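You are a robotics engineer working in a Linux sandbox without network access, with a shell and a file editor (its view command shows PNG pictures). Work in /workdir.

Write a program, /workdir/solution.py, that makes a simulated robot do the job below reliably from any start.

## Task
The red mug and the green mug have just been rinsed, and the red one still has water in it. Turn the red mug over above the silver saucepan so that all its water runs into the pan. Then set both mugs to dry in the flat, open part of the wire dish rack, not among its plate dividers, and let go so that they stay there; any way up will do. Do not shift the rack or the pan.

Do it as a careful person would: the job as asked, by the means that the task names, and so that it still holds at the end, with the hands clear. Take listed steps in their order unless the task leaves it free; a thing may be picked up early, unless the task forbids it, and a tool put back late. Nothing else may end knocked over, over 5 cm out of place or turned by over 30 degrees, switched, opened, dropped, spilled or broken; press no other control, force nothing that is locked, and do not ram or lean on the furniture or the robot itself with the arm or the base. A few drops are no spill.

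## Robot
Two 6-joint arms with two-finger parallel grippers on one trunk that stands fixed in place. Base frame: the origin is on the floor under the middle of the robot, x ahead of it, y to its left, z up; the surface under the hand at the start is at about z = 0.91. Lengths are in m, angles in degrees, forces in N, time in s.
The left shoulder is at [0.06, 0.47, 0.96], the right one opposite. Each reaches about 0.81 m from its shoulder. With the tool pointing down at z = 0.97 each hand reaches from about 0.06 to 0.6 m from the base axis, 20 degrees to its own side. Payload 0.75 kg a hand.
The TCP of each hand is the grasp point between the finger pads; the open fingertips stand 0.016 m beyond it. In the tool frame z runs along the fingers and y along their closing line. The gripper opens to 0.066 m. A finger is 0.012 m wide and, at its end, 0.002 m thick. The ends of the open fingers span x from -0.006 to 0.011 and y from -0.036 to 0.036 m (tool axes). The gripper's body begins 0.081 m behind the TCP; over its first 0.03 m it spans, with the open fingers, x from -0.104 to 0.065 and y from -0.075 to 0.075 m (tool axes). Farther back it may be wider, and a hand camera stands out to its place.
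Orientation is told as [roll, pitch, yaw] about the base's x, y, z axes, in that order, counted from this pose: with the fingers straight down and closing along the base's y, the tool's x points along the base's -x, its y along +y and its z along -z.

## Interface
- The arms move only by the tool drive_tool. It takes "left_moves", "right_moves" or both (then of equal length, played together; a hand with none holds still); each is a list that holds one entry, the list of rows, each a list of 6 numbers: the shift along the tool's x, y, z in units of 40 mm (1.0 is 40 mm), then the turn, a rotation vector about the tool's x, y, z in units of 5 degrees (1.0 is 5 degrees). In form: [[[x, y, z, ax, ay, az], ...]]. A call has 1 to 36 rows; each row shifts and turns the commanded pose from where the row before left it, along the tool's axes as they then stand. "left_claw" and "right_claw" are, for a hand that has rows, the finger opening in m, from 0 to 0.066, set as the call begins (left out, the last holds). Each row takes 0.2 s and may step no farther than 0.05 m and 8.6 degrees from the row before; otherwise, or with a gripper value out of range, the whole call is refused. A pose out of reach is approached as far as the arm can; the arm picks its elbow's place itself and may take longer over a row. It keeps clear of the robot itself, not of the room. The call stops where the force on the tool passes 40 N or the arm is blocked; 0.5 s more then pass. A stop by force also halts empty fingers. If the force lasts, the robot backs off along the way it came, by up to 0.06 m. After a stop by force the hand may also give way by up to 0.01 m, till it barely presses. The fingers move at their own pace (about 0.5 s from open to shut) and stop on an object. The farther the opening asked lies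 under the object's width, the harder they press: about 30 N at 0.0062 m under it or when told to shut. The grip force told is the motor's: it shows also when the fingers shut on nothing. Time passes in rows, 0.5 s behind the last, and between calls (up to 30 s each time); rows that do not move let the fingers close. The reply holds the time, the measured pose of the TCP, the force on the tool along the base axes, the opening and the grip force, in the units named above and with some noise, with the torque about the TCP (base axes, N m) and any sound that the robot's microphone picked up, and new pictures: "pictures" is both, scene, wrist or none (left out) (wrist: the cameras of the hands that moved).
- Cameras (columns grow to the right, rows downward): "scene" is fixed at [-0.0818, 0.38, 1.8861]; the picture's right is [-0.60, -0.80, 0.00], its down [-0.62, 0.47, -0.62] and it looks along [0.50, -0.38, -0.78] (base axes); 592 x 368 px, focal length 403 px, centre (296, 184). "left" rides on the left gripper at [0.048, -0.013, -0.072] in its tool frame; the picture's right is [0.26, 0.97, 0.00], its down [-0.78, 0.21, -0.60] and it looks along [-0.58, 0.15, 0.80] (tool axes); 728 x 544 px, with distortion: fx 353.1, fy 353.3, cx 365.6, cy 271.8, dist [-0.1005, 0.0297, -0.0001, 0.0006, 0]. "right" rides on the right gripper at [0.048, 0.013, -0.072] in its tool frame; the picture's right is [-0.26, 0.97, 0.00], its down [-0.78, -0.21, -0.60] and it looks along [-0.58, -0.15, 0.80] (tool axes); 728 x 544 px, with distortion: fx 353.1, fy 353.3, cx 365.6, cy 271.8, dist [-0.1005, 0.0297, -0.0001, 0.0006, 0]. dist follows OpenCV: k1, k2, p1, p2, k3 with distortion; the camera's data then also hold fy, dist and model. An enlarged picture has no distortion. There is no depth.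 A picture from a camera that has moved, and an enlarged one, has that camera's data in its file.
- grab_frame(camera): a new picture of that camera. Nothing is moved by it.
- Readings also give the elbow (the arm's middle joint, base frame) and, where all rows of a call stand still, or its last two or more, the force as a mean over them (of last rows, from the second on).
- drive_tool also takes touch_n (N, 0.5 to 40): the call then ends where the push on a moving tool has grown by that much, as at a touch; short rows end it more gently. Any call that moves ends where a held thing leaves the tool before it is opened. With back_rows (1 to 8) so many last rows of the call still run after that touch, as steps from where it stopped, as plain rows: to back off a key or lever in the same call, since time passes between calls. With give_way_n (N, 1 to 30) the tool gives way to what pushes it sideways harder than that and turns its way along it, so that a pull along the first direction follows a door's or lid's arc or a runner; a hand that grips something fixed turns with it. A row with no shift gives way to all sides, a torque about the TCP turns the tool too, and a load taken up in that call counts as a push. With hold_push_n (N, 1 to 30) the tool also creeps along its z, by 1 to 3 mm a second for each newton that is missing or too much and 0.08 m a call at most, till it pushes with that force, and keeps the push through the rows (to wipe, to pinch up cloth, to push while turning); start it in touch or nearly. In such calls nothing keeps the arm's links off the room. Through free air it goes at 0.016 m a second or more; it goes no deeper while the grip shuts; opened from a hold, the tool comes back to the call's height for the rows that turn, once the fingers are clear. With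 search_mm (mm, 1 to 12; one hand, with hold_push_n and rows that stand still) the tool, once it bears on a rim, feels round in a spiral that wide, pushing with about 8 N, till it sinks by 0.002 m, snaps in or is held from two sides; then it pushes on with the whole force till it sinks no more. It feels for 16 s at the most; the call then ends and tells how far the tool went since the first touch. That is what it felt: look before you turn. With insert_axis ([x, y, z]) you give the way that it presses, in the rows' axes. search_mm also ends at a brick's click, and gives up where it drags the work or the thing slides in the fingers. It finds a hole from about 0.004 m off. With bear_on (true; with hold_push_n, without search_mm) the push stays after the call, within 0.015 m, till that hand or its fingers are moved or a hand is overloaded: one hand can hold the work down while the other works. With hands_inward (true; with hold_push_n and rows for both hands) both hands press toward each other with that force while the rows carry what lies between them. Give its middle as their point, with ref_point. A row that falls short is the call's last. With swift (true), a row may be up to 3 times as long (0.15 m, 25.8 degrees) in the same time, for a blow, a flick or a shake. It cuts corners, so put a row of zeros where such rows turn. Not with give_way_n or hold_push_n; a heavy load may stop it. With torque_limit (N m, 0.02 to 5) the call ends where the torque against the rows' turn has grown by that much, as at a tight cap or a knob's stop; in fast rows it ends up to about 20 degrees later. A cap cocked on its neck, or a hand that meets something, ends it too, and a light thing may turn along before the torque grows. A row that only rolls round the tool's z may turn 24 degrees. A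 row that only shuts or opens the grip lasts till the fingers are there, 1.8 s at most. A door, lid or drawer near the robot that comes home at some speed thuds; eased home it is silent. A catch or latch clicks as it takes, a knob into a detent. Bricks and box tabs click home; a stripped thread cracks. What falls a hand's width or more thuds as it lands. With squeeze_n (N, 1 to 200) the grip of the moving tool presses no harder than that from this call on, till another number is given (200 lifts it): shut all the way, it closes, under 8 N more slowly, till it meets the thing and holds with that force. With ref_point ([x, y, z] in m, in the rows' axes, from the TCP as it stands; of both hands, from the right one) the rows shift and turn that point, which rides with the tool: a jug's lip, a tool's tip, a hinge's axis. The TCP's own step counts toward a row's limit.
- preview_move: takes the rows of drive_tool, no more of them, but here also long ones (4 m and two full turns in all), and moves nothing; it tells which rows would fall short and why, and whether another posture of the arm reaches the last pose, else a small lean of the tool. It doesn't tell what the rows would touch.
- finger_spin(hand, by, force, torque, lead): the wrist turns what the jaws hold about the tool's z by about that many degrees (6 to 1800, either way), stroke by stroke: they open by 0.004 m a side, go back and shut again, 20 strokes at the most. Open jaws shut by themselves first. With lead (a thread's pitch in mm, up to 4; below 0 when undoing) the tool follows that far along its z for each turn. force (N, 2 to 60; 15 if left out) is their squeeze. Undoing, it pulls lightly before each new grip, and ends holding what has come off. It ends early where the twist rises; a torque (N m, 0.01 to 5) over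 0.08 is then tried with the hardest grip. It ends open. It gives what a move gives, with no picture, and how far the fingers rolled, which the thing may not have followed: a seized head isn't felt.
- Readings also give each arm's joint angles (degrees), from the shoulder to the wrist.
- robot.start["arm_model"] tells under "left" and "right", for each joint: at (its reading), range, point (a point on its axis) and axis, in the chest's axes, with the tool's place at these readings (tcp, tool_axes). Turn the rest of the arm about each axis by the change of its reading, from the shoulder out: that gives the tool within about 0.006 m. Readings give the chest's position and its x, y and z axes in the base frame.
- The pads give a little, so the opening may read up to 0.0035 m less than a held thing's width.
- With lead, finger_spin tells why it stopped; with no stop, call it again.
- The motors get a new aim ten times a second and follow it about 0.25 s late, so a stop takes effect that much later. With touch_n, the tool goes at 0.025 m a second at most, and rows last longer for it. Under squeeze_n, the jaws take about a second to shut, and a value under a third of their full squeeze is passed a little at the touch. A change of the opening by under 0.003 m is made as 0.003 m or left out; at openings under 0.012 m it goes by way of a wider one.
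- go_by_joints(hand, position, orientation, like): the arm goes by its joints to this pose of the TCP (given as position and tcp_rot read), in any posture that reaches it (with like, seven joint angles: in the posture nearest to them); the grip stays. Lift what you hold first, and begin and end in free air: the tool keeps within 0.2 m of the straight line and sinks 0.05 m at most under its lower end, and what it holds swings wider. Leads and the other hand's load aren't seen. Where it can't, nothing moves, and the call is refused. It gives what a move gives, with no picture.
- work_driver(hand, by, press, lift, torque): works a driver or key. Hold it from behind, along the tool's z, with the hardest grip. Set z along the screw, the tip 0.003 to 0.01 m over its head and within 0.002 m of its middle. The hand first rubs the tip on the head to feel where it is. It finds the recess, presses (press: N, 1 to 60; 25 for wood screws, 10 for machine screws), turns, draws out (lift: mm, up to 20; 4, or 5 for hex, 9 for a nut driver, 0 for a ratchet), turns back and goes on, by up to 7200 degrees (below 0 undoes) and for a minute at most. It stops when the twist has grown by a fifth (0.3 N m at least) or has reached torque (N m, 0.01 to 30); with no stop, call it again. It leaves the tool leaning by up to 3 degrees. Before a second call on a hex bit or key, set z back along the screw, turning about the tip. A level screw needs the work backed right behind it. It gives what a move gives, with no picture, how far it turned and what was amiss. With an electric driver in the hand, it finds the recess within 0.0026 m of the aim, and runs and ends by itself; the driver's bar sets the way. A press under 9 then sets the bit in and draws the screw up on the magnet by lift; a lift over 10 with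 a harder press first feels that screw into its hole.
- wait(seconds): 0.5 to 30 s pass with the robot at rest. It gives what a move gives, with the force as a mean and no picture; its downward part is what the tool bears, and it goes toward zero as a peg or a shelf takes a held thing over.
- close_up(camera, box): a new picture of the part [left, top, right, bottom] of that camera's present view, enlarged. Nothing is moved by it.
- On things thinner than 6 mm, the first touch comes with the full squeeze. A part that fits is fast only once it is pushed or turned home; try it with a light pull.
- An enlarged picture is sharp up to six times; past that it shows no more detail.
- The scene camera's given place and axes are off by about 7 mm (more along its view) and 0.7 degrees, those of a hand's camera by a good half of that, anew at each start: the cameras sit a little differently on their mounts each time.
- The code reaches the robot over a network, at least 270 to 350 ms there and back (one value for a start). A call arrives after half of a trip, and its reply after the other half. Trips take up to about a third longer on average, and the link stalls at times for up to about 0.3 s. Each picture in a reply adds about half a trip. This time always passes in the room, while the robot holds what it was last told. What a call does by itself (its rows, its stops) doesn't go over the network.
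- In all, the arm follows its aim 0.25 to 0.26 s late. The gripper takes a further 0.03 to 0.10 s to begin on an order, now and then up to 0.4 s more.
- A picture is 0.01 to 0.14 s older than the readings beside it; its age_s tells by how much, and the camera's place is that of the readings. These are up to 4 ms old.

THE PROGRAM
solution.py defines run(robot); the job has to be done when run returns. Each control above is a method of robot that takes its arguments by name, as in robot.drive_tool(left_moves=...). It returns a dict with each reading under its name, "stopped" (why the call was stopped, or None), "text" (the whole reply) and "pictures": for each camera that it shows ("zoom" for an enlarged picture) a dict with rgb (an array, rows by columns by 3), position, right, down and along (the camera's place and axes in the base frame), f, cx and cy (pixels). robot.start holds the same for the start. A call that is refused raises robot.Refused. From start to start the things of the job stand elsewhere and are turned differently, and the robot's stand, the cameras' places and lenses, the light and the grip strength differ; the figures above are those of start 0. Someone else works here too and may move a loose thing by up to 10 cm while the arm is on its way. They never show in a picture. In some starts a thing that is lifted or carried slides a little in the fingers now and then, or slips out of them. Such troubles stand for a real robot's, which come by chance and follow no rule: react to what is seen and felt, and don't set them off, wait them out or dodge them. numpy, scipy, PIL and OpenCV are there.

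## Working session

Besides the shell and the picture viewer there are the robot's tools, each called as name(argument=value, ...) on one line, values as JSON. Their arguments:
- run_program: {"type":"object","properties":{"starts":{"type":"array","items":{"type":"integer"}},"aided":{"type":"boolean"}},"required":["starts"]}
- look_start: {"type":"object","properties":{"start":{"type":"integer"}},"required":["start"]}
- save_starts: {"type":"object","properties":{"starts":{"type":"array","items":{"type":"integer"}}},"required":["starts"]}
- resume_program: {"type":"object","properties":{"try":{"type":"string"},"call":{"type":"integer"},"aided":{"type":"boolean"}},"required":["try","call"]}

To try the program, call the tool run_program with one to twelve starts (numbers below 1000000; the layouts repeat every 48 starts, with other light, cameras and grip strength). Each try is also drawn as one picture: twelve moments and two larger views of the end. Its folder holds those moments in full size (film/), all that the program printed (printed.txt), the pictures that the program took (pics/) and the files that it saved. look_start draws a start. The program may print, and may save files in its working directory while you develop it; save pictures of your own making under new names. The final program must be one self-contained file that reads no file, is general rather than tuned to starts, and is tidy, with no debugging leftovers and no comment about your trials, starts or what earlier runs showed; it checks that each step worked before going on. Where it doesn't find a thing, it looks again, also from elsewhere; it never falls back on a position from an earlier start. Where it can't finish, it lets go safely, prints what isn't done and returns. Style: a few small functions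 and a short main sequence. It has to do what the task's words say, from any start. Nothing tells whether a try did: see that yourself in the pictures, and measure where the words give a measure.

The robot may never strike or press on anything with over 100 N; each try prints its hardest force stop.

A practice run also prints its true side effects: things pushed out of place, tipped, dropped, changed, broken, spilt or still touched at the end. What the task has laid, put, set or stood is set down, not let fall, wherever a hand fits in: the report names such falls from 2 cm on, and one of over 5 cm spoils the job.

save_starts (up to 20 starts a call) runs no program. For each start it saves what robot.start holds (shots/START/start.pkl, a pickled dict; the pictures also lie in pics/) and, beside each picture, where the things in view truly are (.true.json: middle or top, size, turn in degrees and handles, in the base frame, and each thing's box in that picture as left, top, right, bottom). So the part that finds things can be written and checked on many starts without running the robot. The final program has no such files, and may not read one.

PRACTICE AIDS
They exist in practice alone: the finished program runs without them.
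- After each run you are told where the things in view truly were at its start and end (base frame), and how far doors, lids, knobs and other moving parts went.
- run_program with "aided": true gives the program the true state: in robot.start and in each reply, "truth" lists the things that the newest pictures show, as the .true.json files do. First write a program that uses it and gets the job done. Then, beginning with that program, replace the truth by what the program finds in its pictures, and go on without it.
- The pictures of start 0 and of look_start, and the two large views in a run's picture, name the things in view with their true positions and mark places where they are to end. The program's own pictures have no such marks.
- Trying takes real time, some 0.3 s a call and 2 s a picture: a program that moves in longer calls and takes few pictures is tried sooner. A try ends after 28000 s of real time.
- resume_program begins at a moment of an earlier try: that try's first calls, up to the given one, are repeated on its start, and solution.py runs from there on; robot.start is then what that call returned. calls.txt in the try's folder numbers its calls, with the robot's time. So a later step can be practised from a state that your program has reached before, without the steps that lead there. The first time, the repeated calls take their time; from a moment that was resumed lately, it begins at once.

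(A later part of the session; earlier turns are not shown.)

```bash
cd /workdir; ls; wc -l src/*.py; ls old; cat src/a_geometry.py src/b_vision.py
```

```text
dev
montage.py
old
pics
runs
shots
solution.py
src
start0
v
  121 src/a_geometry.py
  322 src/b_vision.py
  158 src/c_arm.py
  201 src/d_plan.py
  119 src/e_kitchen.py
  221 src/f_job.py
 1142 total
a_geometry.py
b_vision.py
c_arm.py
d_plan.py
e_job.py
v18
v20
v21
"""Empty the red mug into the saucepan, then stand the red and the green mug in the dish rack.

Poses are 4 x 4 matrices in the base frame; lengths are in metres and angles in degrees.
"""
from collections import namedtuple
from functools import partial

import cv2
import numpy as np
from scipy.ndimage import distance_transform_edt, map_coordinates
from scipy.spatial.transform import Rotation

RED, GREEN, PAN, RACK = "red mug", "green mug", "saucepan", "dish rack"
COUNTER = 0.91
MUG_R, MUG_H, MUG_WALL = 0.039, 0.095, 0.004
PAN_R, PAN_H = 0.09, 0.105
RACK_FLOOR, RACK_FLAT = 0.024, -0.08

inv, norm, random = np.linalg.inv, np.linalg.norm, np.random.default_rng(0)


class Setback(Exception):
    """A step went wrong; a new attempt may put it right."""


# ---------------------------------------------------------------- geometry

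def shift(x=0.0, y=0.0, z=0.0):
    pose = np.tile(np.eye(4), np.broadcast(x, y, z).shape + (1, 1))
    pose[..., 0, 3], pose[..., 1, 3], pose[..., 2, 3] = x, y, z
    return pose


def turn(axis, angle):
    i, j = {"x": (1, 2), "y": (2, 0), "z": (0, 1)}[axis]
    angle = np.radians(angle)
    pose = np.tile(np.eye(4), np.shape(angle) + (1, 1))
    pose[..., i, i] = pose[..., j, j] = np.cos(angle)
    pose[..., j, i], pose[..., i, j] = np.sin(angle), -np.sin(angle)
    return pose


def twist(step):
    """The pose for a shift and a rotation vector in radians."""
    pose = shift(*step.T[:3])
    pose[..., :3, :3] = Rotation.from_rotvec(step[..., 3:]).as_matrix()
    return pose


def untwist(pose):
    return np.r_[pose[:3, 3], Rotation.from_matrix(pose[:3, :3]).as_rotvec()]


def apply(pose, points):
    return np.asarray(points) @ np.swapaxes(pose[..., :3, :3], -1, -2) + pose[..., None, :3, 3]


def heading(pose):
    return np.degrees(np.arctan2(pose[..., 1, 0], pose[..., 0, 0]))


def tilt(pose):
    return np.degrees(np.arccos(np.clip(pose[..., 2, 2], -1, 1)))


def fallen(pose):
    return tilt(pose) > 25


def middle_height(lean):
    """How high the middle of a mug is when it rests with this tilt."""
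    return MUG_R * np.sin(np.radians(lean)) + MUG_H / 2 * np.abs(np.cos(np.radians(lean)))


def upright(x, y, yaw=0.0, z=COUNTER):
    return shift(x, y, z) @ turn("z", yaw)


def turned_like(pose, model):
    """The pose, turned about its z till its x points as the model's does."""
    return pose @ turn("z", heading(inv(pose) @ model))


def apart(a, b):
    """The distance between two places, seen from above."""
    return norm((a - b)[..., :2, 3], axis=-1)


def wrap(angle):
    return (angle + 180) % 360 - 180


def ring(radius, z, angles):
    angles = np.radians(angles)
    return np.stack(np.broadcast_arrays(radius * np.cos(angles), radius * np.sin(angles), z), -1)


def segment(a, b, spacing):
    return np.linspace(a, b, int(np.linalg.norm(np.subtract(b, a)) / spacing) + 2)


def breed(cost, bounds, count):
    """Search the box `bounds` for the row of least cost by breeding the best trials."""
    low, high = np.array(bounds, float).T
    trials = random.uniform(low, high, (4 * count, len(low)))
    for spread in np.geomspace(0.2, 0.01, 12):
        best = trials[np.argsort(cost(trials))[:60]]
        trials = np.tile(best, (count // 60, 1))
        trials[60:] = np.clip(trials[60:] + spread * (high - low) * random.normal(size=trials[60:].shape), low, high)
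    return best[0]


def peaks(poses, scores, count, spacing):
    """The best rated poses, each at least `spacing` from the others."""
    best = []
    for _ in range(count):
        best.append(poses[scores.argmax()])
        scores = np.where(apart(poses, best[-1]) < spacing, -1, scores)
    return best


# ---------------------------------------------------------------- pictures

class View:
    """A picture together with the camera that took it."""

    def __init__(self, picture, offset=0.0):
        self.rgb = picture["rgb"].astype(np.float32)
        self.eye = np.add(picture["position"], offset)
        self.axes = np.array([picture["right"], picture["down"], picture["along"]])
        self.pose = np.vstack([np.c_[self.axes.T, self.eye], [0, 0, 0, 1]])
        self.focal = np.array([picture["f"], picture.get("fy", picture["f"])])
        self.middle = np.array([picture["cx"], picture["cy"]]) - 0.5
        self.dist = picture.get("dist", np.zeros(5))

    def project(self, points):
        ray = (points - self.eye) @ self.axes.T
        flat = ray[..., :2] / np.maximum(ray[..., 2:], 1e-3)
        r2 = np.minimum((flat ** 2).sum(-1, keepdims=True), 4)
        return self.middle + self.focal * flat * (1 + self.dist[0] * r2 + self.dist[1] * r2 ** 2)

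    def shows(self, points):
        pixels = self.project(points)
        return ((pixels >= 0) & (pixels < self.rgb.shape[1::-1])).all(-1)

    def sample(self, image, points):
        return lookup(image, self.project(points))

    def scale(self, pose):
        """Pixels per metre at that place."""
        return self.focal[0] / norm(pose[:3, 3] - self.eye)


def lookup(image, pixels, outside="constant"):
    return map_coordinates(image, [pixels[..., 1], pixels[..., 0]], order=1, mode=outside)


def blur(image, sigma):
    return cv2.GaussianBlur(image, (0, 0), sigma)


def floor_grid(near, span, step):
    """Points around the pose `near` and at its height, rows along y and columns along x."""
    offsets = np.arange(-span, span + step / 2, step)
    return near[:3, 3] + np.stack(np.broadcast_arrays(offsets, offsets[:, None], 0.0), -1)


def fit_outline(view, respond, outline, pose, slack, reaches):
    """Move `pose` till its outline lies on the picture's features.

    outline(eye) gives points, their tangents and a point on the inner side of each, in the thing's
    frame; respond(pixels) rates the pixels of short lines across the outline; slack is how far the
    pose is expected to be off (x, y, z, then degrees about them). Returns the pose, and how much of
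    the outline was matched and how much lies in the picture, as summed pixels per metre at its points.
    """
    prior, weight = pose, 1 / np.r_[slack[:3], np.radians(slack[3:])] ** 2
    for reach in reaches:
        points, tangents, inner = outline(apply(inv(pose), view.eye)[0])
        seen = view.shows(apply(pose, points))
        points, tangents, inner = points[seen], tangents[seen], inner[seen]
        if len(points) < 10:
            return prior, 0, len(points)
        pixels = view.project(apply(pose, points))
        along = (view.project(apply(pose, points + 1e-4 * tangents)) - pixels) / 1e-4
        across = along[:, ::-1] * [1, -1] / (norm(along, axis=1, keepdims=True) + 1e-9)
        across *= np.where(((view.project(apply(pose, inner)) - pixels) * across).sum(1) < 0, -1, 1)[:, None]
        steps = np.arange(-reach, reach + 0.1, 0.25)
        response = respond(pixels[:, None] + steps[:, None] * across[:, None], across[:, None])
        best = (response * (1 - 0.3 * (steps / reach) ** 2)).argmax(1)
        offset, strength = steps[best], np.clip(response[np.arange(len(best)), best], 0, 1)
        strength = strength * (np.abs(offset) < reach) * (strength > 0.3)
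        slopes = np.stack([((view.project(apply(pose @ twist(1e-5 * axis), points)) - pixels) * across).sum(1) / 1e-5
                           for axis in np.eye(6)], 1)
        step, drift = np.zeros(6), untwist(inv(prior) @ pose)
        for width in np.geomspace(reach, max(reach / 4, 0.7), 5):
            trust = 0.1 * strength / (1 + ((offset - slopes @ step) / width) ** 2) ** 2
            step = np.linalg.solve(slopes.T * trust @ slopes + np.diag(weight), slopes.T @ (trust * offset) - weight * drift)
        pose = pose @ twist(step)
    matched = (strength > 0) & (np.abs(offset - slopes @ step) < max(1.5, reach / 2))
    return pose, norm(along[matched], axis=1).sum(), norm(along, axis=1).sum()


def onto_plane(view, pose, height, level):
    """Slide a pose along the line of sight till it rests on `level`; `height` is its best seen height."""
    ray = apply(pose, [0, 0, height])[0] - view.eye
    lean = 0 if not fallen(pose) else 90 if abs(tilt(pose) - 90) < 12 else tilt(pose)
    level += middle_height(lean) + (height - MUG_H / 2) * np.cos(np.radians(lean))
    x, y, z = view.eye + ray * (level - view.eye[2]) / ray[2]
    return turned_like(upright(x, y, heading(pose @ turn("y", -90)), z) @ turn("y", lean) @ shift(z=-height), pose)


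# ---------------------------------------------------------------- mugs

HANDLE = np.array([[0.040, 0, 0.079], [0.050, 0, 0.081], [0.060, 0, 0.079], [0.068, 0, 0.072], [0.072, 0, 0.063],
                   [0.072, 0, 0.053], [0.068, 0, 0.043], [0.060, 0, 0.034], [0.050, 0, 0.028], [0.040, 0, 0.025]])
LIP, RIM, SOLE, FOOT = (0.0372, 0.0948), (0.0387, 0.094), (0.034, 0.0), (0.038, 0.004)  # radius and height


def glaze(view, name):
    """How much each pixel looks like the mug's outside, from 0 to 1."""
    r, g, b = np.moveaxis(blur(view.rgb, 0.7), 2, 0)
    if name == RED:
        return np.clip(((r - np.maximum(g, b)) / (r + g + 25) - 0.10) / 0.22, 0, 1)
    return np.clip(((g - np.maximum(r, b)) / (r + g + 25) + 0.01) / 0.11, 0, 1)


def mug_outline(eye):
    facing = np.degrees(np.arctan2(eye[1], eye[0]))
    half = np.degrees(np.arccos(min(1, MUG_R / np.hypot(*eye[:2]))))
    near, far = facing + np.arange(8 - half, half - 8, 5), facing + np.arange(half + 5, 355 - half, 5)
    arcs = []
    for pale, edge, inward in ((LIP, RIM, -0.005), (SOLE, FOOT, 0.005)):
        facing_us = (pale[1] - eye[2]) * inward > 0
        arcs += [(*pale, np.arange(0, 360, 4), 0.002, 0), (*edge, far, -0.002, 0)] if facing_us else [(*edge, near, 0, inward)]
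    curves = [[ring(radius, z, angles), ring(1, 0, angles + 90), ring(radius + out, z + up, angles)]
              for radius, z, angles, out, up in arcs]
    heights = np.linspace(0.01, MUG_H - 0.005, 28)
    for angle in (facing - half, facing + half) if half > 20 else ():
        curves.append([ring(MUG_R, heights, angle), ring(0, 1 + 0 * heights, angle), ring(MUG_R - 0.005, heights, angle)])
    return [np.vstack(part) for part in zip(*curves)]


def fit_mug(view, name, starts, slack):
    """The best fit of the mug's outline from these starts, and the share of that outline that is found."""
    image, scale = glaze(view, name), view.scale(starts[0] @ shift(z=MUG_H))
    reaches = [max(2.5, scale * metres) for metres in (0.008, 0.006, 0.004, 0.003, 0.002, 0.0015, 0.001, 0.001)]

    def respond(pixels, across):
        return (lookup(image, pixels + across, "nearest") - lookup(image, pixels - across, "nearest")) / 0.6

    fits = [fit_outline(view, respond, mug_outline, start, slack, reaches) for start in starts]
    pose, matched, total = max(fits, key=lambda fit: fit[1])
    return pose, matched / max(total, 100 * scale)


def search_mug(view, near, span, name):
    """Poses around `near`, and how much each shows a coloured wall under a pale opening."""
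    image, light = glaze(view, name), view.rgb.min(2)
    grid = floor_grid(near, span, 0.005).reshape(-1, 3)
    toward = view.eye - grid
    poses = shift(*grid.T) @ turn("z", np.degrees(np.arctan2(toward[:, 1], toward[:, 0])))
    wall = np.vstack([ring(MUG_R, z, np.arange(-50, 51, 25)) for z in (0.03, 0.055, 0.075, 0.088)])
    opening = ring(0.024, MUG_H, np.arange(0, 360, 45))
    beside = np.vstack([ring(MUG_R + 0.012, z, [-90, 90]) for z in (0.04, 0.065, 0.09)])
    wall, opening, beside = (apply(poses, part) for part in (wall, opening, beside))
    coloured = view.sample(image, wall).sum(1) / np.maximum(view.shows(wall).sum(1), 12)
    pale = (np.clip(view.sample(light, opening) / 50, 0, 1) * (1 - view.sample(image, opening))).mean(1)
    return poses, coloured * pale * (1 - view.sample(image, beside).mean(1))


def flipped(mug):
    return mug @ shift(z=MUG_H) @ turn("x", 180)


def search_fallen(view, near, span, name):
    """The lying or leaning pose in which the mug's wall covers most of its colour, both ways round."""
    image, wall = glaze(view, name), ring(MUG_R, np.linspace(0.003, 0.092, 12)[:, None], np.arange(0, 360, 15)).reshape(-1, 3)

    def poses(trials):
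        x, y, yaw, lean = trials.T
        return upright(x, y, yaw, COUNTER + middle_height(lean)) @ turn("y", lean) @ shift(z=-MUG_H / 2)

    def cost(trials):
        sight = apply(inv(poses(trials)), [view.eye]) - wall
        facing = np.maximum((sight * wall)[..., :2].sum(-1) / norm(sight, axis=-1), 0)
        return (facing * (0.5 - view.sample(image, apply(poses(trials), wall)))).sum(-1)

    pose = poses(breed(cost, [(at - span, at + span) for at in near[:2, 3]] + [(-180, 180), (30, 90)], 480))
    return [pose, flipped(pose)]


def aim_handle(view, name, pose, known):
    """Turn a mug's pose about its axis so that x points to the handle; in doubt, as in `known`. Returns the match too."""
    image, lit = glaze(view, name), (view.rgb.max(2) > 45).astype(np.float32)
    yaws = np.arange(0, 360, 2.0)
    bar = np.vstack([segment(a, b, 0.004) + [0, side, 0] for a, b in zip(HANDLE, HANDLE[1:]) for side in (-0.004, 0.004)])
    points = apply(turn("z", yaws), bar)
    sight = apply(inv(pose), view.eye)[0] - points
    line = points + np.arange(-0.12, 0.12, 0.005)[:, None, None, None] * sight / norm(sight, axis=-1, keepdims=True)
    free = ((norm(line[..., :2], axis=-1) > MUG_R + 0.002) | (np.abs(line[..., 2] - MUG_H / 2) > MUG_H / 2 + 0.002)).all(0)
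    points = apply(pose, points.reshape(-1, 3)).reshape(points.shape)
    coloured = view.sample(image, points)
    score = ((coloured - 0.4 * np.maximum(coloured, view.sample(lit, points))) * free).mean(1)
    score = np.convolve(np.r_[score[-2:], score, score[:2]], np.ones(5) / 5, "valid")
    poses = pose @ turn("z", yaws)
    score += 0.01 * (poses * known)[:, :3, :3].sum((1, 2))
    return poses[score.argmax()], score.max()


def locate_mug(view, near, span, name):
    """The mug's pose, standing or fallen, with x toward its handle; None if it isn't there."""
    fit = partial(fit_mug, view, name, slack=[0.02, 0.02, 0.02, 3, 3, 0.01])
    beside = shift(*(np.vstack([[0, 0, 0], ring(0.014, 0, range(0, 360, 60)), ring(0.026, 0, range(0, 360, 30))]) @ view.axes).T) @ near
    pose, share = fit([*peaks(*search_mug(view, near, span, name), 4, 0.02), *beside, *search_fallen(view, near, span, name)])
    if share < 0.25:
        return None
    ways, shares = zip((pose, share), *[fit([flipped(pose)])] if fallen(pose) else [])
    poses, matches = zip(*(aim_handle(view, name, way, near) for way in ways))
    return poses[np.add(shares, matches).argmax()]


# ---------------------------------------------------------------- saucepan

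PAN_HANDLE = segment([0.10, 0, 0.098], [0.25, 0, 0.128], 0.01)


def edge_field(view, near):
    """The cosine and sine of twice the gradient's direction; 0 where there is no clear edge."""
    sigma = max(0.6, 0.001 * view.scale(near))
    gy, gx = np.gradient(blur(np.log(view.rgb.mean(2) + 15), sigma) * sigma / 0.02)
    cosine, sine, energy = (blur(part, max(0.6, 0.002 * view.scale(near))) for part in (gx ** 2 - gy ** 2, 2 * gx * gy, gx ** 2 + gy ** 2))
    return cosine / (1 + energy), sine / (1 + energy)


def edge_match(view, field, points, tangents):
    """From 1 where the picture has an edge along the tangent to -1 where it has one across it."""
    pixels = view.project(points)
    along = view.project(points + 1e-3 * tangents) - pixels
    twice = 2 * np.arctan2(along[..., 1], along[..., 0])
    return -lookup(field[0], pixels) * np.cos(twice) - lookup(field[1], pixels) * np.sin(twice)


def search_pan(view, near, span):
    """Poses around `near`, and how much each shows a colourless round rim of the pan's size."""
    field, angles = edge_field(view, near), np.arange(0, 360, 7.5)
    grid = floor_grid(near, span, 0.004).reshape(-1, 1, 3)
    rim = edge_match(view, field, grid + ring(PAN_R - 0.0025, PAN_H, angles), ring(1, 0, angles + 90))
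    chroma = (view.rgb.max(2) - view.rgb.min(2)) / (view.rgb.max(2) + 20)
    tinted = view.sample(chroma, grid + ring(0.06, PAN_H, angles[::4])).mean(1)
    return shift(*grid[:, 0].T), rim.mean(1) - np.maximum(tinted - 0.25, 0)


def locate_pan(view, near, span):
    """The pan's pose, with x toward its handle; None if it isn't there."""
    poses, scores = search_pan(view, near, span)
    poses = poses[scores.argmax()] @ turn("z", np.arange(0, 360, 1.0))
    bar = np.vstack([PAN_HANDLE + [0, y, 0] for y in np.linspace(-0.009, 0.009, 7)])
    match = edge_match(view, edge_field(view, near), apply(poses, bar), poses[:, None, :3, 0])
    return poses[match.mean(1).argmax()] if scores.max() > 0.58 else None


# ---------------------------------------------------------------- dish rack
# Its frame: x along the long side, y from the flat part toward the plate dividers.

def rack_wires():
    wires = []
    for x, y, z in ((0.206, 0.1565, 0.122), (0.204, 0.1555, 0.0735), (0.200, 0.151, 0.022)):
        wires += [([0.025 - x, s * y, z], [x - 0.025, s * y, z]) for s in (-1, 1)]
        wires += [([s * x, 0.025 - y, z], [s * x, y - 0.025, z]) for s in (-1, 1)]
    wires += [([x, -0.135, 0.022], [x, 0.135, 0.022]) for x in (*np.linspace(-0.1735, 0.0945, 10), 0.144, 0.1735)]
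    wires += [([-0.19, y, 0.0195], [0.19, y, 0.0195]) for y in (-0.0875, -0.003, 0.0995)]
    wires += [([x, 0.012, 0.097], [x, 0.088, 0.097]) for x in np.linspace(-0.167, 0.101, 10)]
    return np.array(wires)


def wire_points(spacing):
    runs = [segment(a, b, spacing) for a, b in rack_wires()]
    return np.vstack(runs), np.vstack([np.tile((run[-1] - run[0]) / norm(run[-1] - run[0]), (len(run), 1)) for run in runs])


def wire_field(view, near):
    """Thin lines that are greyer than the warm counter around them, from -1 to 1."""
    sigma = max(0.7, 0.0015 * view.scale(near))
    cool = (view.rgb[..., 2] - view.rgb[..., 0]) / (view.rgb[..., 2] + view.rgb[..., 0] + 20)
    line = blur(cool, sigma) - blur(cool, 2.5 * sigma)
    return np.tanh(line / np.sqrt(blur(line ** 2, 6 * sigma) + 0.003 ** 2))


def search_rack(view, near, span):
    """Poses around `near`, each with the yaw at which the wires match best, and that match."""
    step, margin = 0.003, 88
    image, points = wire_field(view, near), wire_points(step)[0]
    grid = floor_grid(near, span + margin * step, step)
    layers = np.round(points[:, 2] / 0.01)
    plans = {layer: view.sample(image, grid + [0, 0, points[layers == layer, 2].mean()]) for layer in set(layers)}
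    best, best_yaw = -1.0, 0.0
    for yaw in np.arange(0, 360, 1.5):
        cells = np.round(apply(turn("z", yaw), points) / step).astype(int) + margin
        score = 0
        for layer, plan in plans.items():
            stencil = np.zeros((2 * margin + 1,) * 2, np.float32)
            stencil[cells[layers == layer, 1], cells[layers == layer, 0]] = 1 / len(points)
            score = score + cv2.matchTemplate(plan, stencil, cv2.TM_CCORR)
        best, best_yaw = np.maximum(score, best), np.where(score > best, yaw, best_yaw)
    x, y, z = grid[margin:-margin, margin:-margin].reshape(-1, 3).T
    return upright(x, y, best_yaw.ravel(), z), best.ravel()


def fit_rack(view, starts):
    """The best fit from these starts, or from a wire or half a turn beside it. Returns its match and pose."""
    image, (points, tangents) = wire_field(view, starts[0]), wire_points(0.008)
    reaches = [max(2, view.scale(starts[0]) * metres) for metres in (0.008, 0.006, 0.005, 0.004, 0.003, 0.003)]
    best = -1, None
    for _ in range(5):
        before = best[0]
        for start in starts:
            pose = fit_outline(view, lambda pixels, _: lookup(image, pixels), lambda _: (points, tangents, points),
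                               start, [0.025, 0.025, 0.025, 2, 2, 2], reaches)[0]
            wires = apply(pose, points)
            match = view.sample(image, wires).sum() / max(view.shows(wires).sum(), 0.6 * len(points))
            best = (match, pose) if match > best[0] else best
        if best[0] < before + 0.01:
            break
        starts = [*best[1] @ shift([-0.06, -0.03, 0, 0.03, 0.06]), *best[1] @ turn("z", 180) @ shift([0, 0.012])]
    return best


def locate_rack(view, near, span):
    """The rack's pose; None if it isn't there."""
    match, pose = fit_rack(view, peaks(*search_rack(view, near, span), 8, 0.012))
    return pose if match > 0.48 else None


def track_rack(view, rack):
    """Where a hand's camera, which may point several degrees beside its readings, sees the rack; None if nowhere."""
    image, points = blur(wire_field(view, rack), 1.5), wire_points(0.02)[0]

    def poses(steps):
        return shift(*view.eye) @ twist(steps) @ shift(*-view.eye) @ rack

    step = breed(lambda steps: -view.sample(image, apply(poses(steps), points)).mean(1), [(-0.035, 0.035)] * 3 + [(-0.11, 0.11)] * 3, 1800)
    match, pose = fit_rack(view, [poses(step)])
    return pose if match > 0.42 else None
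```

```bash
cd /workdir; cat src/c_arm.py src/d_plan.py
```

```text
# ---------------------------------------------------------------- arms
# Joints: base yaw, upper arm and forearm from the vertical, forearm roll, wrist bend, tool roll.
# Moving things are sets of balls (x, y, z, radius).

UPPER_ARM, FOREARM, HAND = 0.3059, 0.300, 0.1997
DOWN, FINGERTIP = turn("y", 180), np.array([0.0025, 0, 0.016])
JOINT_ENDS = np.array([174, 180, 360, 174, 125, 174])
ROW_UNITS = np.repeat([0.04, np.radians(5)], 3)
CARRY_HEIGHT = 0.155
HAND_BALLS = np.array(
    [(0, side * y, z, r) for side in (-1, 1)
     for y, z, r in ((0.019, 0.009, 0.008), (0.022, -0.01, 0.013), (0.027, -0.033, 0.02), (0.03, -0.058, 0.027))]
    + [(0.005, y, -0.089, 0.028) for y in (-0.058, -0.02, 0.02, 0.058)]
    + [(0.054, -0.015, -0.085, 0.018), (0.054, 0.015, -0.085, 0.018), (-0.065, 0, -0.12, 0.03), (-0.095, 0, -0.12, 0.032),
       (0, 0, -0.14, 0.04), (0, 0, -0.2, 0.045)])
MUG_BALLS = np.array([(*point, 0.004) for z in (0.004, MUG_H - 0.004) for point in ring(0.035, z, np.arange(0, 360, 30))]
                     + [(0, 0, z, MUG_R) for z in (0.039, 0.056)] + [(*point, 0.007) for point in HANDLE[1:-1:2]])


def headroom(poses, balls):
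    """The height of the lowest ball over the counter."""
    return (apply(poses, balls[:, :3])[..., 2] - balls[:, 3]).min(-1) - COUNTER


def forward(shoulder, joints):
    yaw, upper, fore, roll, bend, spin = np.moveaxis(joints, -1, 0)
    elbow = shift(*shoulder) @ turn("z", yaw) @ turn("y", upper) @ shift(z=UPPER_ARM) @ turn("y", fore - upper)
    return elbow @ shift(z=FOREARM) @ turn("z", roll) @ turn("y", bend) @ turn("z", spin) @ shift(z=HAND)


def inverse(shoulder, tool):
    """Joints for tool poses, and how far each is from the nearest limit (below 0: out of reach)."""
    x, y, z = np.moveaxis(tool[..., :3, 3] - HAND * tool[..., :3, 2] - shoulder, -1, 0)
    out, far = np.hypot(x, y), np.sqrt(x * x + y * y + z * z)

    def corner(a, b, opposite):
        return np.degrees(np.arccos(np.clip((a * a + b * b - opposite ** 2) / (2 * a * b), -1, 1)))

    yaw = np.degrees(np.arctan2(y, x))
    upper = np.degrees(np.arctan2(out, z)) - corner(UPPER_ARM, far, FOREARM)
    elbow = 180 - corner(UPPER_ARM, FOREARM, far)
    wrist = turn("y", -upper - elbow) @ turn("z", -yaw) @ tool
    roll = np.degrees(np.arctan2(wrist[..., 1, 2], wrist[..., 0, 2]))
    spin = np.degrees(np.arctan2(wrist[..., 2, 1], -wrist[..., 2, 0]))
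    bend = tilt(wrist)
    short = 300 * np.maximum(far - UPPER_ARM - FOREARM, 0)
    room = np.min([110 - np.abs(yaw), upper + 35, 78 - upper, (elbow - 10 - short) / 2, 140 - elbow,
                   172 - np.abs(roll), 172 - np.abs(spin), bend - 10, 124 - bend], 0)
    return np.stack([yaw, upper, upper + elbow, roll, bend, spin], -1), room


def between(a, b, metres, degrees):
    """Poses from a (left out) straight to b, in steps no longer than these."""
    step = untwist(inv(a) @ b)
    count = max(1, int(np.ceil(max(norm(step[:3]) / metres, np.degrees(norm(step[3:])) / degrees))))
    return [a @ twist(step * (i + 1) / count) for i in range(count)]


class Arm:
    """`goal` is where the tool should be, `aim` what the soft joints are told for that, `tool` where it is.

    `load` names the mug in the hand, and `grasp` the tool's pose in that mug's frame.
    """

    def __init__(self, robot, side):
        self.robot, self.side, self.load, self.grasp = robot, side, None, None
        self.offset, self.bias = np.zeros(3), np.zeros(6)
        self.shoulder = np.add(robot.start["arm_model"][side]["point"][1], robot.start["chest position"])
        self.read(robot.start)
        self.goal = self.aim = self.tool
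        self.mount = inv(self.tool) @ View(robot.start["pictures"][side]).pose
        self.aside = self.joints(self.tool) + [np.copysign(80, self.shoulder[1]), 0, 0, 0, 0, 0]

    def read(self, reply):
        self.reply, self.width = reply, reply[self.side + "_gripper_width"]
        roll, pitch, yaw = reply[self.side + "_tcp_rot"]
        place = shift(*reply[self.side + "_position"] + self.offset)
        self.tool = place @ turn("z", yaw) @ turn("y", pitch) @ turn("x", roll) @ DOWN

    def correct(self, error):
        """Shift all that the arm knows of its own place."""
        self.offset, self.shoulder = self.offset + error, self.shoulder + error
        self.goal, self.aim, self.tool = shift(*error) @ [self.goal, self.aim, self.tool]

    def distance(self, pose):
        return apart(pose, shift(*self.shoulder))

    def joints(self, poses):
        return inverse(self.shoulder, np.asarray(poses))[0]

    def onward(self, poses):
        """The rest of a path, after the pose nearest to the tool."""
        nearest = norm((poses - self.tool) * [HAND, HAND, HAND, 1], axis=(1, 2)).argmin()
        return poses[min(nearest + 1, len(poses) - 1):]

    def drive(self, poses, metres, degrees, **options):
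        """One run through the poses. Returns why it fell short, or None."""
        path, joints = [self.aim], np.unwrap(self.joints([self.aim, *poses]), period=360, axis=0)[1:] + self.bias
        for pose in forward(self.shoulder, np.clip(joints, -JOINT_ENDS, JOINT_ENDS)):
            path += between(path[-1], pose, metres, degrees)
        rows = [(untwist(inv(a) @ b) / ROW_UNITS).tolist() for a, b in zip(path, path[1:])]
        for first in range(0, len(rows), 36):
            self.read(self.robot.drive_tool(**{self.side + "_moves": [rows[first:first + 36]]}, **options))
            self.aim = self.tool
            if self.reply["stopped"]:
                return self.reply["stopped"]
            if "out of reach" in self.reply["text"]:
                position, turned, like = (self.reply[self.side + key] for key in ("_position", "_tcp_rot", "_joint angles"))
                self.read(self.robot.go_by_joints(hand=self.side, position=position, orientation=turned, like=like))
                return "a pose is out of reach"
        self.aim = path[-1]

    def follow(self, poses, metres=0.03, degrees=6.0, claw=None):
        """Drive through the poses. A nearly straight arm misjudges force and reach, so there it tries again."""
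        for _ in range(6):
            stop = self.drive(poses, metres, degrees, **({} if claw is None else {self.side + "_claw": claw}))
            self.goal = self.tool if stop else poses[-1]
            if self.load and (self.width < 0.0015 or "left the tool" in str(stop)):
                self.load = None
                raise Setback("the mug is not in the fingers")
            if not stop:
                return
            if self.reply["stopped"] and np.diff(self.joints(self.tool))[1] > 50:
                break
            poses = self.onward(np.asarray(poses))
        raise Setback(stop)

    def trim(self):
        """Learn from the tool's lag how much the joints sag."""
        self.bias = np.clip(self.bias + 0.8 * (self.joints(self.goal) - self.joints(self.tool)), -6, 6)

    def settle(self, tolerance):
        for _ in range(3):
            if norm(self.goal[:3, 3] - self.tool[:3, 3]) > tolerance:
                self.trim()
                self.follow([self.goal] * 2)

    def swing(self, target, claw=None):
        """Go joint by joint, above everything on the counter and without swaying a held mug."""
        a, b = self.joints([self.goal, target])
        poses = forward(self.shoulder, np.linspace(a, b, int(np.abs(b - a).max() / 4) + 2))
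        if self.load and not fallen(self.goal @ inv(self.grasp)):
            axes = poses[:, :3, :3] @ self.grasp[2, :3]
            for pose, axis, wanted in zip(poses, axes, np.linspace(axes[0], axes[-1], len(axes))):
                wrist = pose[:3, 3] - HAND * pose[:3, 2]
                pose[:3, :3] = Rotation.align_vectors([wanted], [axis])[0].as_matrix() @ pose[:3, :3]
                pose[:3, 3] = wrist + HAND * pose[:3, 2]
        room = np.minimum(headroom(poses, HAND_BALLS), headroom(poses @ inv(self.grasp), MUG_BALLS) if self.load else 1)
        self.follow([*shift(z=np.maximum(CARRY_HEIGHT - room, 0)) @ poses, target], claw=claw)

    def park(self):
        if not self.load and np.abs(self.joints(self.goal) - self.aside).max() > 5:
            self.swing(forward(self.shoulder, self.aside))

    def look(self):
        return View(self.robot.grab_frame(camera=self.side)["pictures"][self.side], self.offset)


# ---------------------------------------------------------------- planning
# A plan is rated by its margins (0 is the limit, 1 is comfortable) and a cost. Standing things are solid under their top.

CELL, CORNER = 0.005, np.array([0.1, -0.6, COUNTER])


def top_surface(name):
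    if name == RACK:
        dividers = np.vstack([segment([-0.167, y, 0.099], [0.101, y, 0.099], 0.003) for y in np.arange(-0.003, 0.1, 0.003)])
        return np.vstack([dividers, wire_points(0.003)[0] + [0, 0, 0.002]])
    radius, height, handle = (PAN_R, PAN_H, PAN_HANDLE) if name == PAN else (MUG_R, MUG_H, HANDLE)
    profile = np.vstack([segment([0, 0, height], [radius, 0, height], 0.003), segment([radius, 0, height], [radius, 0, 0], 0.003)])
    body = apply(turn("z", np.arange(0, 360, 2)), profile).reshape(-1, 3)
    bar = [segment(a, b, 0.003) + [0.004, y, 0.005] for a, b in zip(handle, handle[1:]) for y in np.linspace(-0.008, 0.008, 5)]
    return np.vstack([body, *bar])


def distance_field(places, but):
    """The distance to the nearest thing but one, on a grid over the counter; below 0 inside them."""
    top = np.zeros((190, 240))
    for name in places.keys() - {but}:
        points = apply(places[name], top_surface(name)) - CORNER
        points = points[points[:, 2] > RACK_FLOOR + 0.01]
        cells = np.clip(np.round(points[:, :2] / CELL).astype(int), 0, np.array(top.shape) - 1)
        np.maximum.at(top, tuple(cells.T), points[:, 2])
    solid = np.arange(50) * CELL < top[..., None]
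    return (distance_transform_edt(~solid) - distance_transform_edt(solid)) * CELL


def gap(field, poses, balls):
    cells = np.moveaxis((apply(poses, balls[:, :3]) - CORNER) / CELL, -1, 0)
    return (map_coordinates(field, cells, order=1, mode="nearest") - balls[:, 3]).min(-1)


def optimise(rate, bounds, count, needed=0.0):
    """The best parameters within `bounds`; None if they don't keep the `needed` margin."""
    def judge(trials):
        margins, cost = rate(*trials.T[..., None])
        least = np.stack([margin.min(1) for margin in margins], 1)
        return np.where(least > 0, np.exp(-2 * np.abs(least)), 3 - 8 * least).sum(1) + cost[:, 0], least

    best = breed(lambda trials: judge(trials)[0], bounds, count)
    return best if judge(best[None])[1].min() > needed else None


def reach_margins(arm, tools):
    joints, room = inverse(arm.shoulder, tools)
    return [room / 10, (60 - np.abs(np.diff(joints, axis=-2)).max(-1)) / 20]


def moving_margins(arm, field, tools, mugs):
    """The hand keeps clear of everything, and the mug comes no nearer to things than it is."""
    hand, mug = np.minimum(gap(field, tools, HAND_BALLS), headroom(tools, HAND_BALLS)), gap(field, mugs, MUG_BALLS)
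    return reach_margins(arm, tools) + [(hand - 0.006) / 0.015, (mug - np.minimum(mug[..., :1], 0.02) + 0.01) / 0.008]


def bearing(arm, pose):
    return np.degrees(np.arctan2(pose[..., 1, 3] - arm.shoulder[1], pose[..., 0, 3] - arm.shoulder[0]))


def plan_look(arm, target, distance, aside):
    """A tool pose whose camera sees the target from above, clear of the fingers."""
    def pose(azimuth, slant, far):
        sight = shift(*target[:3, 3] + [0, 0, 0.055]) @ turn("z", bearing(arm, target) + azimuth) @ turn("y", -slant)
        return sight @ shift(z=far * distance) @ turn("y", -14) @ DOWN @ turn("z", 90) @ inv(arm.mount)

    def rate(azimuth, slant, far):
        tools = pose(azimuth, slant, far)
        margins = [inverse(arm.shoulder, tools)[1] / 10, (headroom(tools, HAND_BALLS) - CARRY_HEIGHT) / 0.02]
        return margins, ((azimuth - aside) / 30) ** 2 + ((slant - 25) / 40) ** 2 + 4 * (far - 1) ** 2

    best = optimise(rate, [(-50, 50), (15, 75), (0.8, 3)], 300)
    if best is None:
        raise Setback(f"the {arm.side} hand gets no view of that place")
    return pose(*best)


def pinch(azimuth, side, lean):
    """The tool in a mug's frame, pinching the wall at the rim and leaning along it."""
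    tip = shift(0.00022 * lean, np.sign(side) * 0.036, MUG_H - 0.035 + 0.0004 * np.abs(lean))
    return turn("z", azimuth) @ tip @ turn("y", -lean) @ DOWN @ shift(*-FINGERTIP)


def way_in(grasp):
    """Tool poses in the mug's frame, from a distance at which the camera sees the whole rim down to the pinch."""
    return shift(z=[0.033, 0.027, 0.011, 0]) @ grasp @ shift(z=[-0.065, -0.025, 0, 0])


def way_up(arm, spot, back, low_pitch=0.0, high_pitch=0.0):
    """Mug poses from a spot to carrying height; drawing back and pitching the mug keep far spots in reach."""
    rise = np.linspace(0, 1, 7)
    pitch = low_pitch + (high_pitch - low_pitch) * np.minimum(1.5 * rise, 1)
    height = (COUNTER + CARRY_HEIGHT - spot[..., 2, 3]) * rise + MUG_R * np.sin(np.radians(pitch))
    facing = upright(spot[..., 0, 3], spot[..., 1, 3], bearing(arm, spot), spot[..., 2, 3])
    return facing @ shift(-back * rise ** 2, 0, height) @ turn("y", -pitch) @ inv(facing) @ spot


class Putting:
    """Standing a held mug within ranges of x and y in `frame`: near the place `wish`, and in reach of the arm `taker`."""

    def __init__(self, arm, field, frame, ranges, wish, taker=None):
        self.arm, self.field, self.frame, self.wish, self.taker = arm, field, frame, wish, taker
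        self.bounds = [*ranges, (-170, 170), (0, 0.12), (0, 12), (0, 30)]

    def path(self, grasp, x, y, azimuth, *way):
        spot = self.frame @ shift(x, y)
        yaw = bearing(self.arm, spot) + azimuth - heading(grasp @ DOWN)
        return way_up(self.arm, upright(spot[..., 0, 3], spot[..., 1, 3], yaw, spot[..., 2, 3]), *way)[..., ::-1, :, :]

    def rate(self, grasp, x, y, azimuth, back, low_pitch, high_pitch):
        mugs = self.path(grasp, x, y, azimuth, back, low_pitch, high_pitch)
        margins = [(gap(self.field, mugs, MUG_BALLS) - 0.006) / 0.01, (gap(self.field, mugs @ grasp, HAND_BALLS) - 0.006) / 0.015]
        cost = 3 * apart(mugs[:, -1:], self.wish) + 3 * back + low_pitch / 40 + high_pitch / 200
        if self.taker:
            cost += np.exp((self.taker.distance(mugs[:, -1:]) - 0.66) / 0.02)
        return margins + reach_margins(self.arm, mugs @ grasp), cost


class Pouring:
    """Turning a held mug over, with its lowest lip away from the fingers and above the pan's middle."""
    bounds = [(-200, 200), (-150, 150), (0, 150), (-20, 60), (0, 0.15)]

    def __init__(self, arm, field, pan):
        self.arm, self.field, self.pan = arm, field, pan

    def path(self, grasp, azimuth, swerve, first_lip, last_lip, back):
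        part = np.linspace(0, 1, 16)
        ahead = heading(grasp @ DOWN)
        side = np.sign((turn("z", -ahead) @ grasp)[..., 1, 3])
        lip = ahead - side * (first_lip + (last_lip - first_lip) * part)
        short = back * np.interp(part, [0.1, 0.35, 0.55], [1, 0.2, 0])
        mugs = (upright(*self.pan[:2, 3], bearing(self.arm, self.pan)) @ shift(-short) @ turn("z", azimuth + swerve * part)
                @ shift(-0.01) @ turn("y", 145 * part) @ shift(-MUG_R, 0, -MUG_H) @ turn("z", -lip))
        floor = np.interp(part, [0, 0.3], [CARRY_HEIGHT, PAN_H + 0.04])
        return shift(z=np.maximum(floor - headroom(mugs, MUG_BALLS), CARRY_HEIGHT - headroom(mugs @ grasp, HAND_BALLS))) @ mugs

    def rate(self, grasp, *columns):
        mugs = self.path(grasp, *columns)
        rim = ring(MUG_R, MUG_H, np.arange(0, 360, 10))
        heights = apply(mugs[:, 4:12], rim)[..., 2]
        lips = rim[heights.argmin(-1)]
        fingers = (norm(lips - grasp[..., :3, 3], axis=-1) - 0.05) / 0.015
        handle = (norm(lips - HANDLE[0], axis=-1) - 0.018) / 0.012
        travel = np.abs(np.diff(self.arm.joints(mugs @ grasp), axis=1)).max(-1).sum(1, keepdims=True)
        drop = heights.min(-1).mean(1, keepdims=True) - COUNTER - PAN_H
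        return reach_margins(self.arm, mugs @ grasp) + [fingers, handle], 8 * drop + travel / 400 + 2 * columns[-1]


def pinch_bounds(mug):
    return [(-170, 170), (-1, 1), (-42, 42) if fallen(mug) else (0, 35)]


def rate_pinch(arm, field, mugs, azimuth, side, lean):
    """The grasp for these parameters, and its margins on the way in and while it moves the mug along `mugs`."""
    mug = mugs[..., :1, :, :]
    grasp = pinch(bearing(arm, mug) + azimuth - heading(mug), side, lean)
    from_handle = np.abs(wrap(heading(grasp @ DOWN) + np.sign(side) * (90 + lean / 3))) - 35 - np.abs(lean) / 3
    tools = np.concatenate([mug @ way_in(grasp), mugs @ grasp], -3)
    return grasp, [from_handle / 15, *moving_margins(arm, field, tools, mugs)]


def plan_grasp(mug, use):
    """A pinch that also serves the use, and how to lift; best away from the counter's edge. None if there is none."""
    def rate(azimuth, side, lean, back, pitch, *rest):
        grasp, margins = rate_pinch(use.arm, use.field, way_up(use.arm, mug, back, 0, pitch), azimuth, side, lean)
        more, cost = use.rate(grasp, *rest)
        return more + margins, cost + 3 * back + pitch / 100 + (lean / 60) ** 2 - 8 * (mug @ grasp - mug)[..., 0, 3]

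    best = optimise(rate, pinch_bounds(mug) + [(0, 0.12), (0, 20)] + use.bounds, 1500)
    return None if best is None else (rate_pinch(use.arm, use.field, mug[None], *best[:3])[0][0], *best[3:5])


def plan_drag(mug, use):
    """How open fingers astride a fallen mug can drag it to where its rim is free, within the ranges of `use`.

    Returns the tool's way down in the mug's frame and the mug's poses on the counter; None if there is no way.
    """
    middle, part = mug @ shift(z=MUG_H / 2), np.linspace(0, 1, 9)
    start = upright(*middle[:2, 3], heading(mug @ turn("y", -90)), middle[2, 3])

    def drag(x, y, yaw, flip, lean):
        tool = start @ turn("z", 180 * (flip > 0)) @ shift(z=0.02) @ turn("y", lean) @ DOWN @ shift(z=-0.016)
        slides = shift((x - start[0, 3]) * part, (y - start[1, 3]) * part) @ start @ turn("z", yaw * part) @ inv(start)
        return inv(mug) @ tool @ shift(z=[-0.1, -0.05, -0.025, 0]), slides @ mug

    def rate(x, y, yaw, flip, lean, *pinching):
        way, mugs = drag(x, y, yaw, flip, lean)
        margins = moving_margins(use.arm, use.field, np.concatenate([mug @ way, mugs @ way[:, -1:]], 1), mugs)
        margins += rate_pinch(use.arm, use.field, mugs[:, -1:], *pinching)[1]
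        return margins, (yaw / 200) ** 2 + 3 * apart(upright(x, y), start) + (lean / 40) ** 2

    best = optimise(rate, [*use.bounds[:2], (-150, 150), (-1, 1), (-30, 30), *pinch_bounds(mug)], 1500)
    return None if best is None else drag(*best[:5])


def plan_path(use, needed):
    """The held mug's poses for this use, from carrying height on. None if the grasp doesn't allow it."""
    best = optimise(partial(use.rate, use.arm.grasp), use.bounds, 600, needed)
    return None if best is None else use.path(use.arm.grasp, *best)
```

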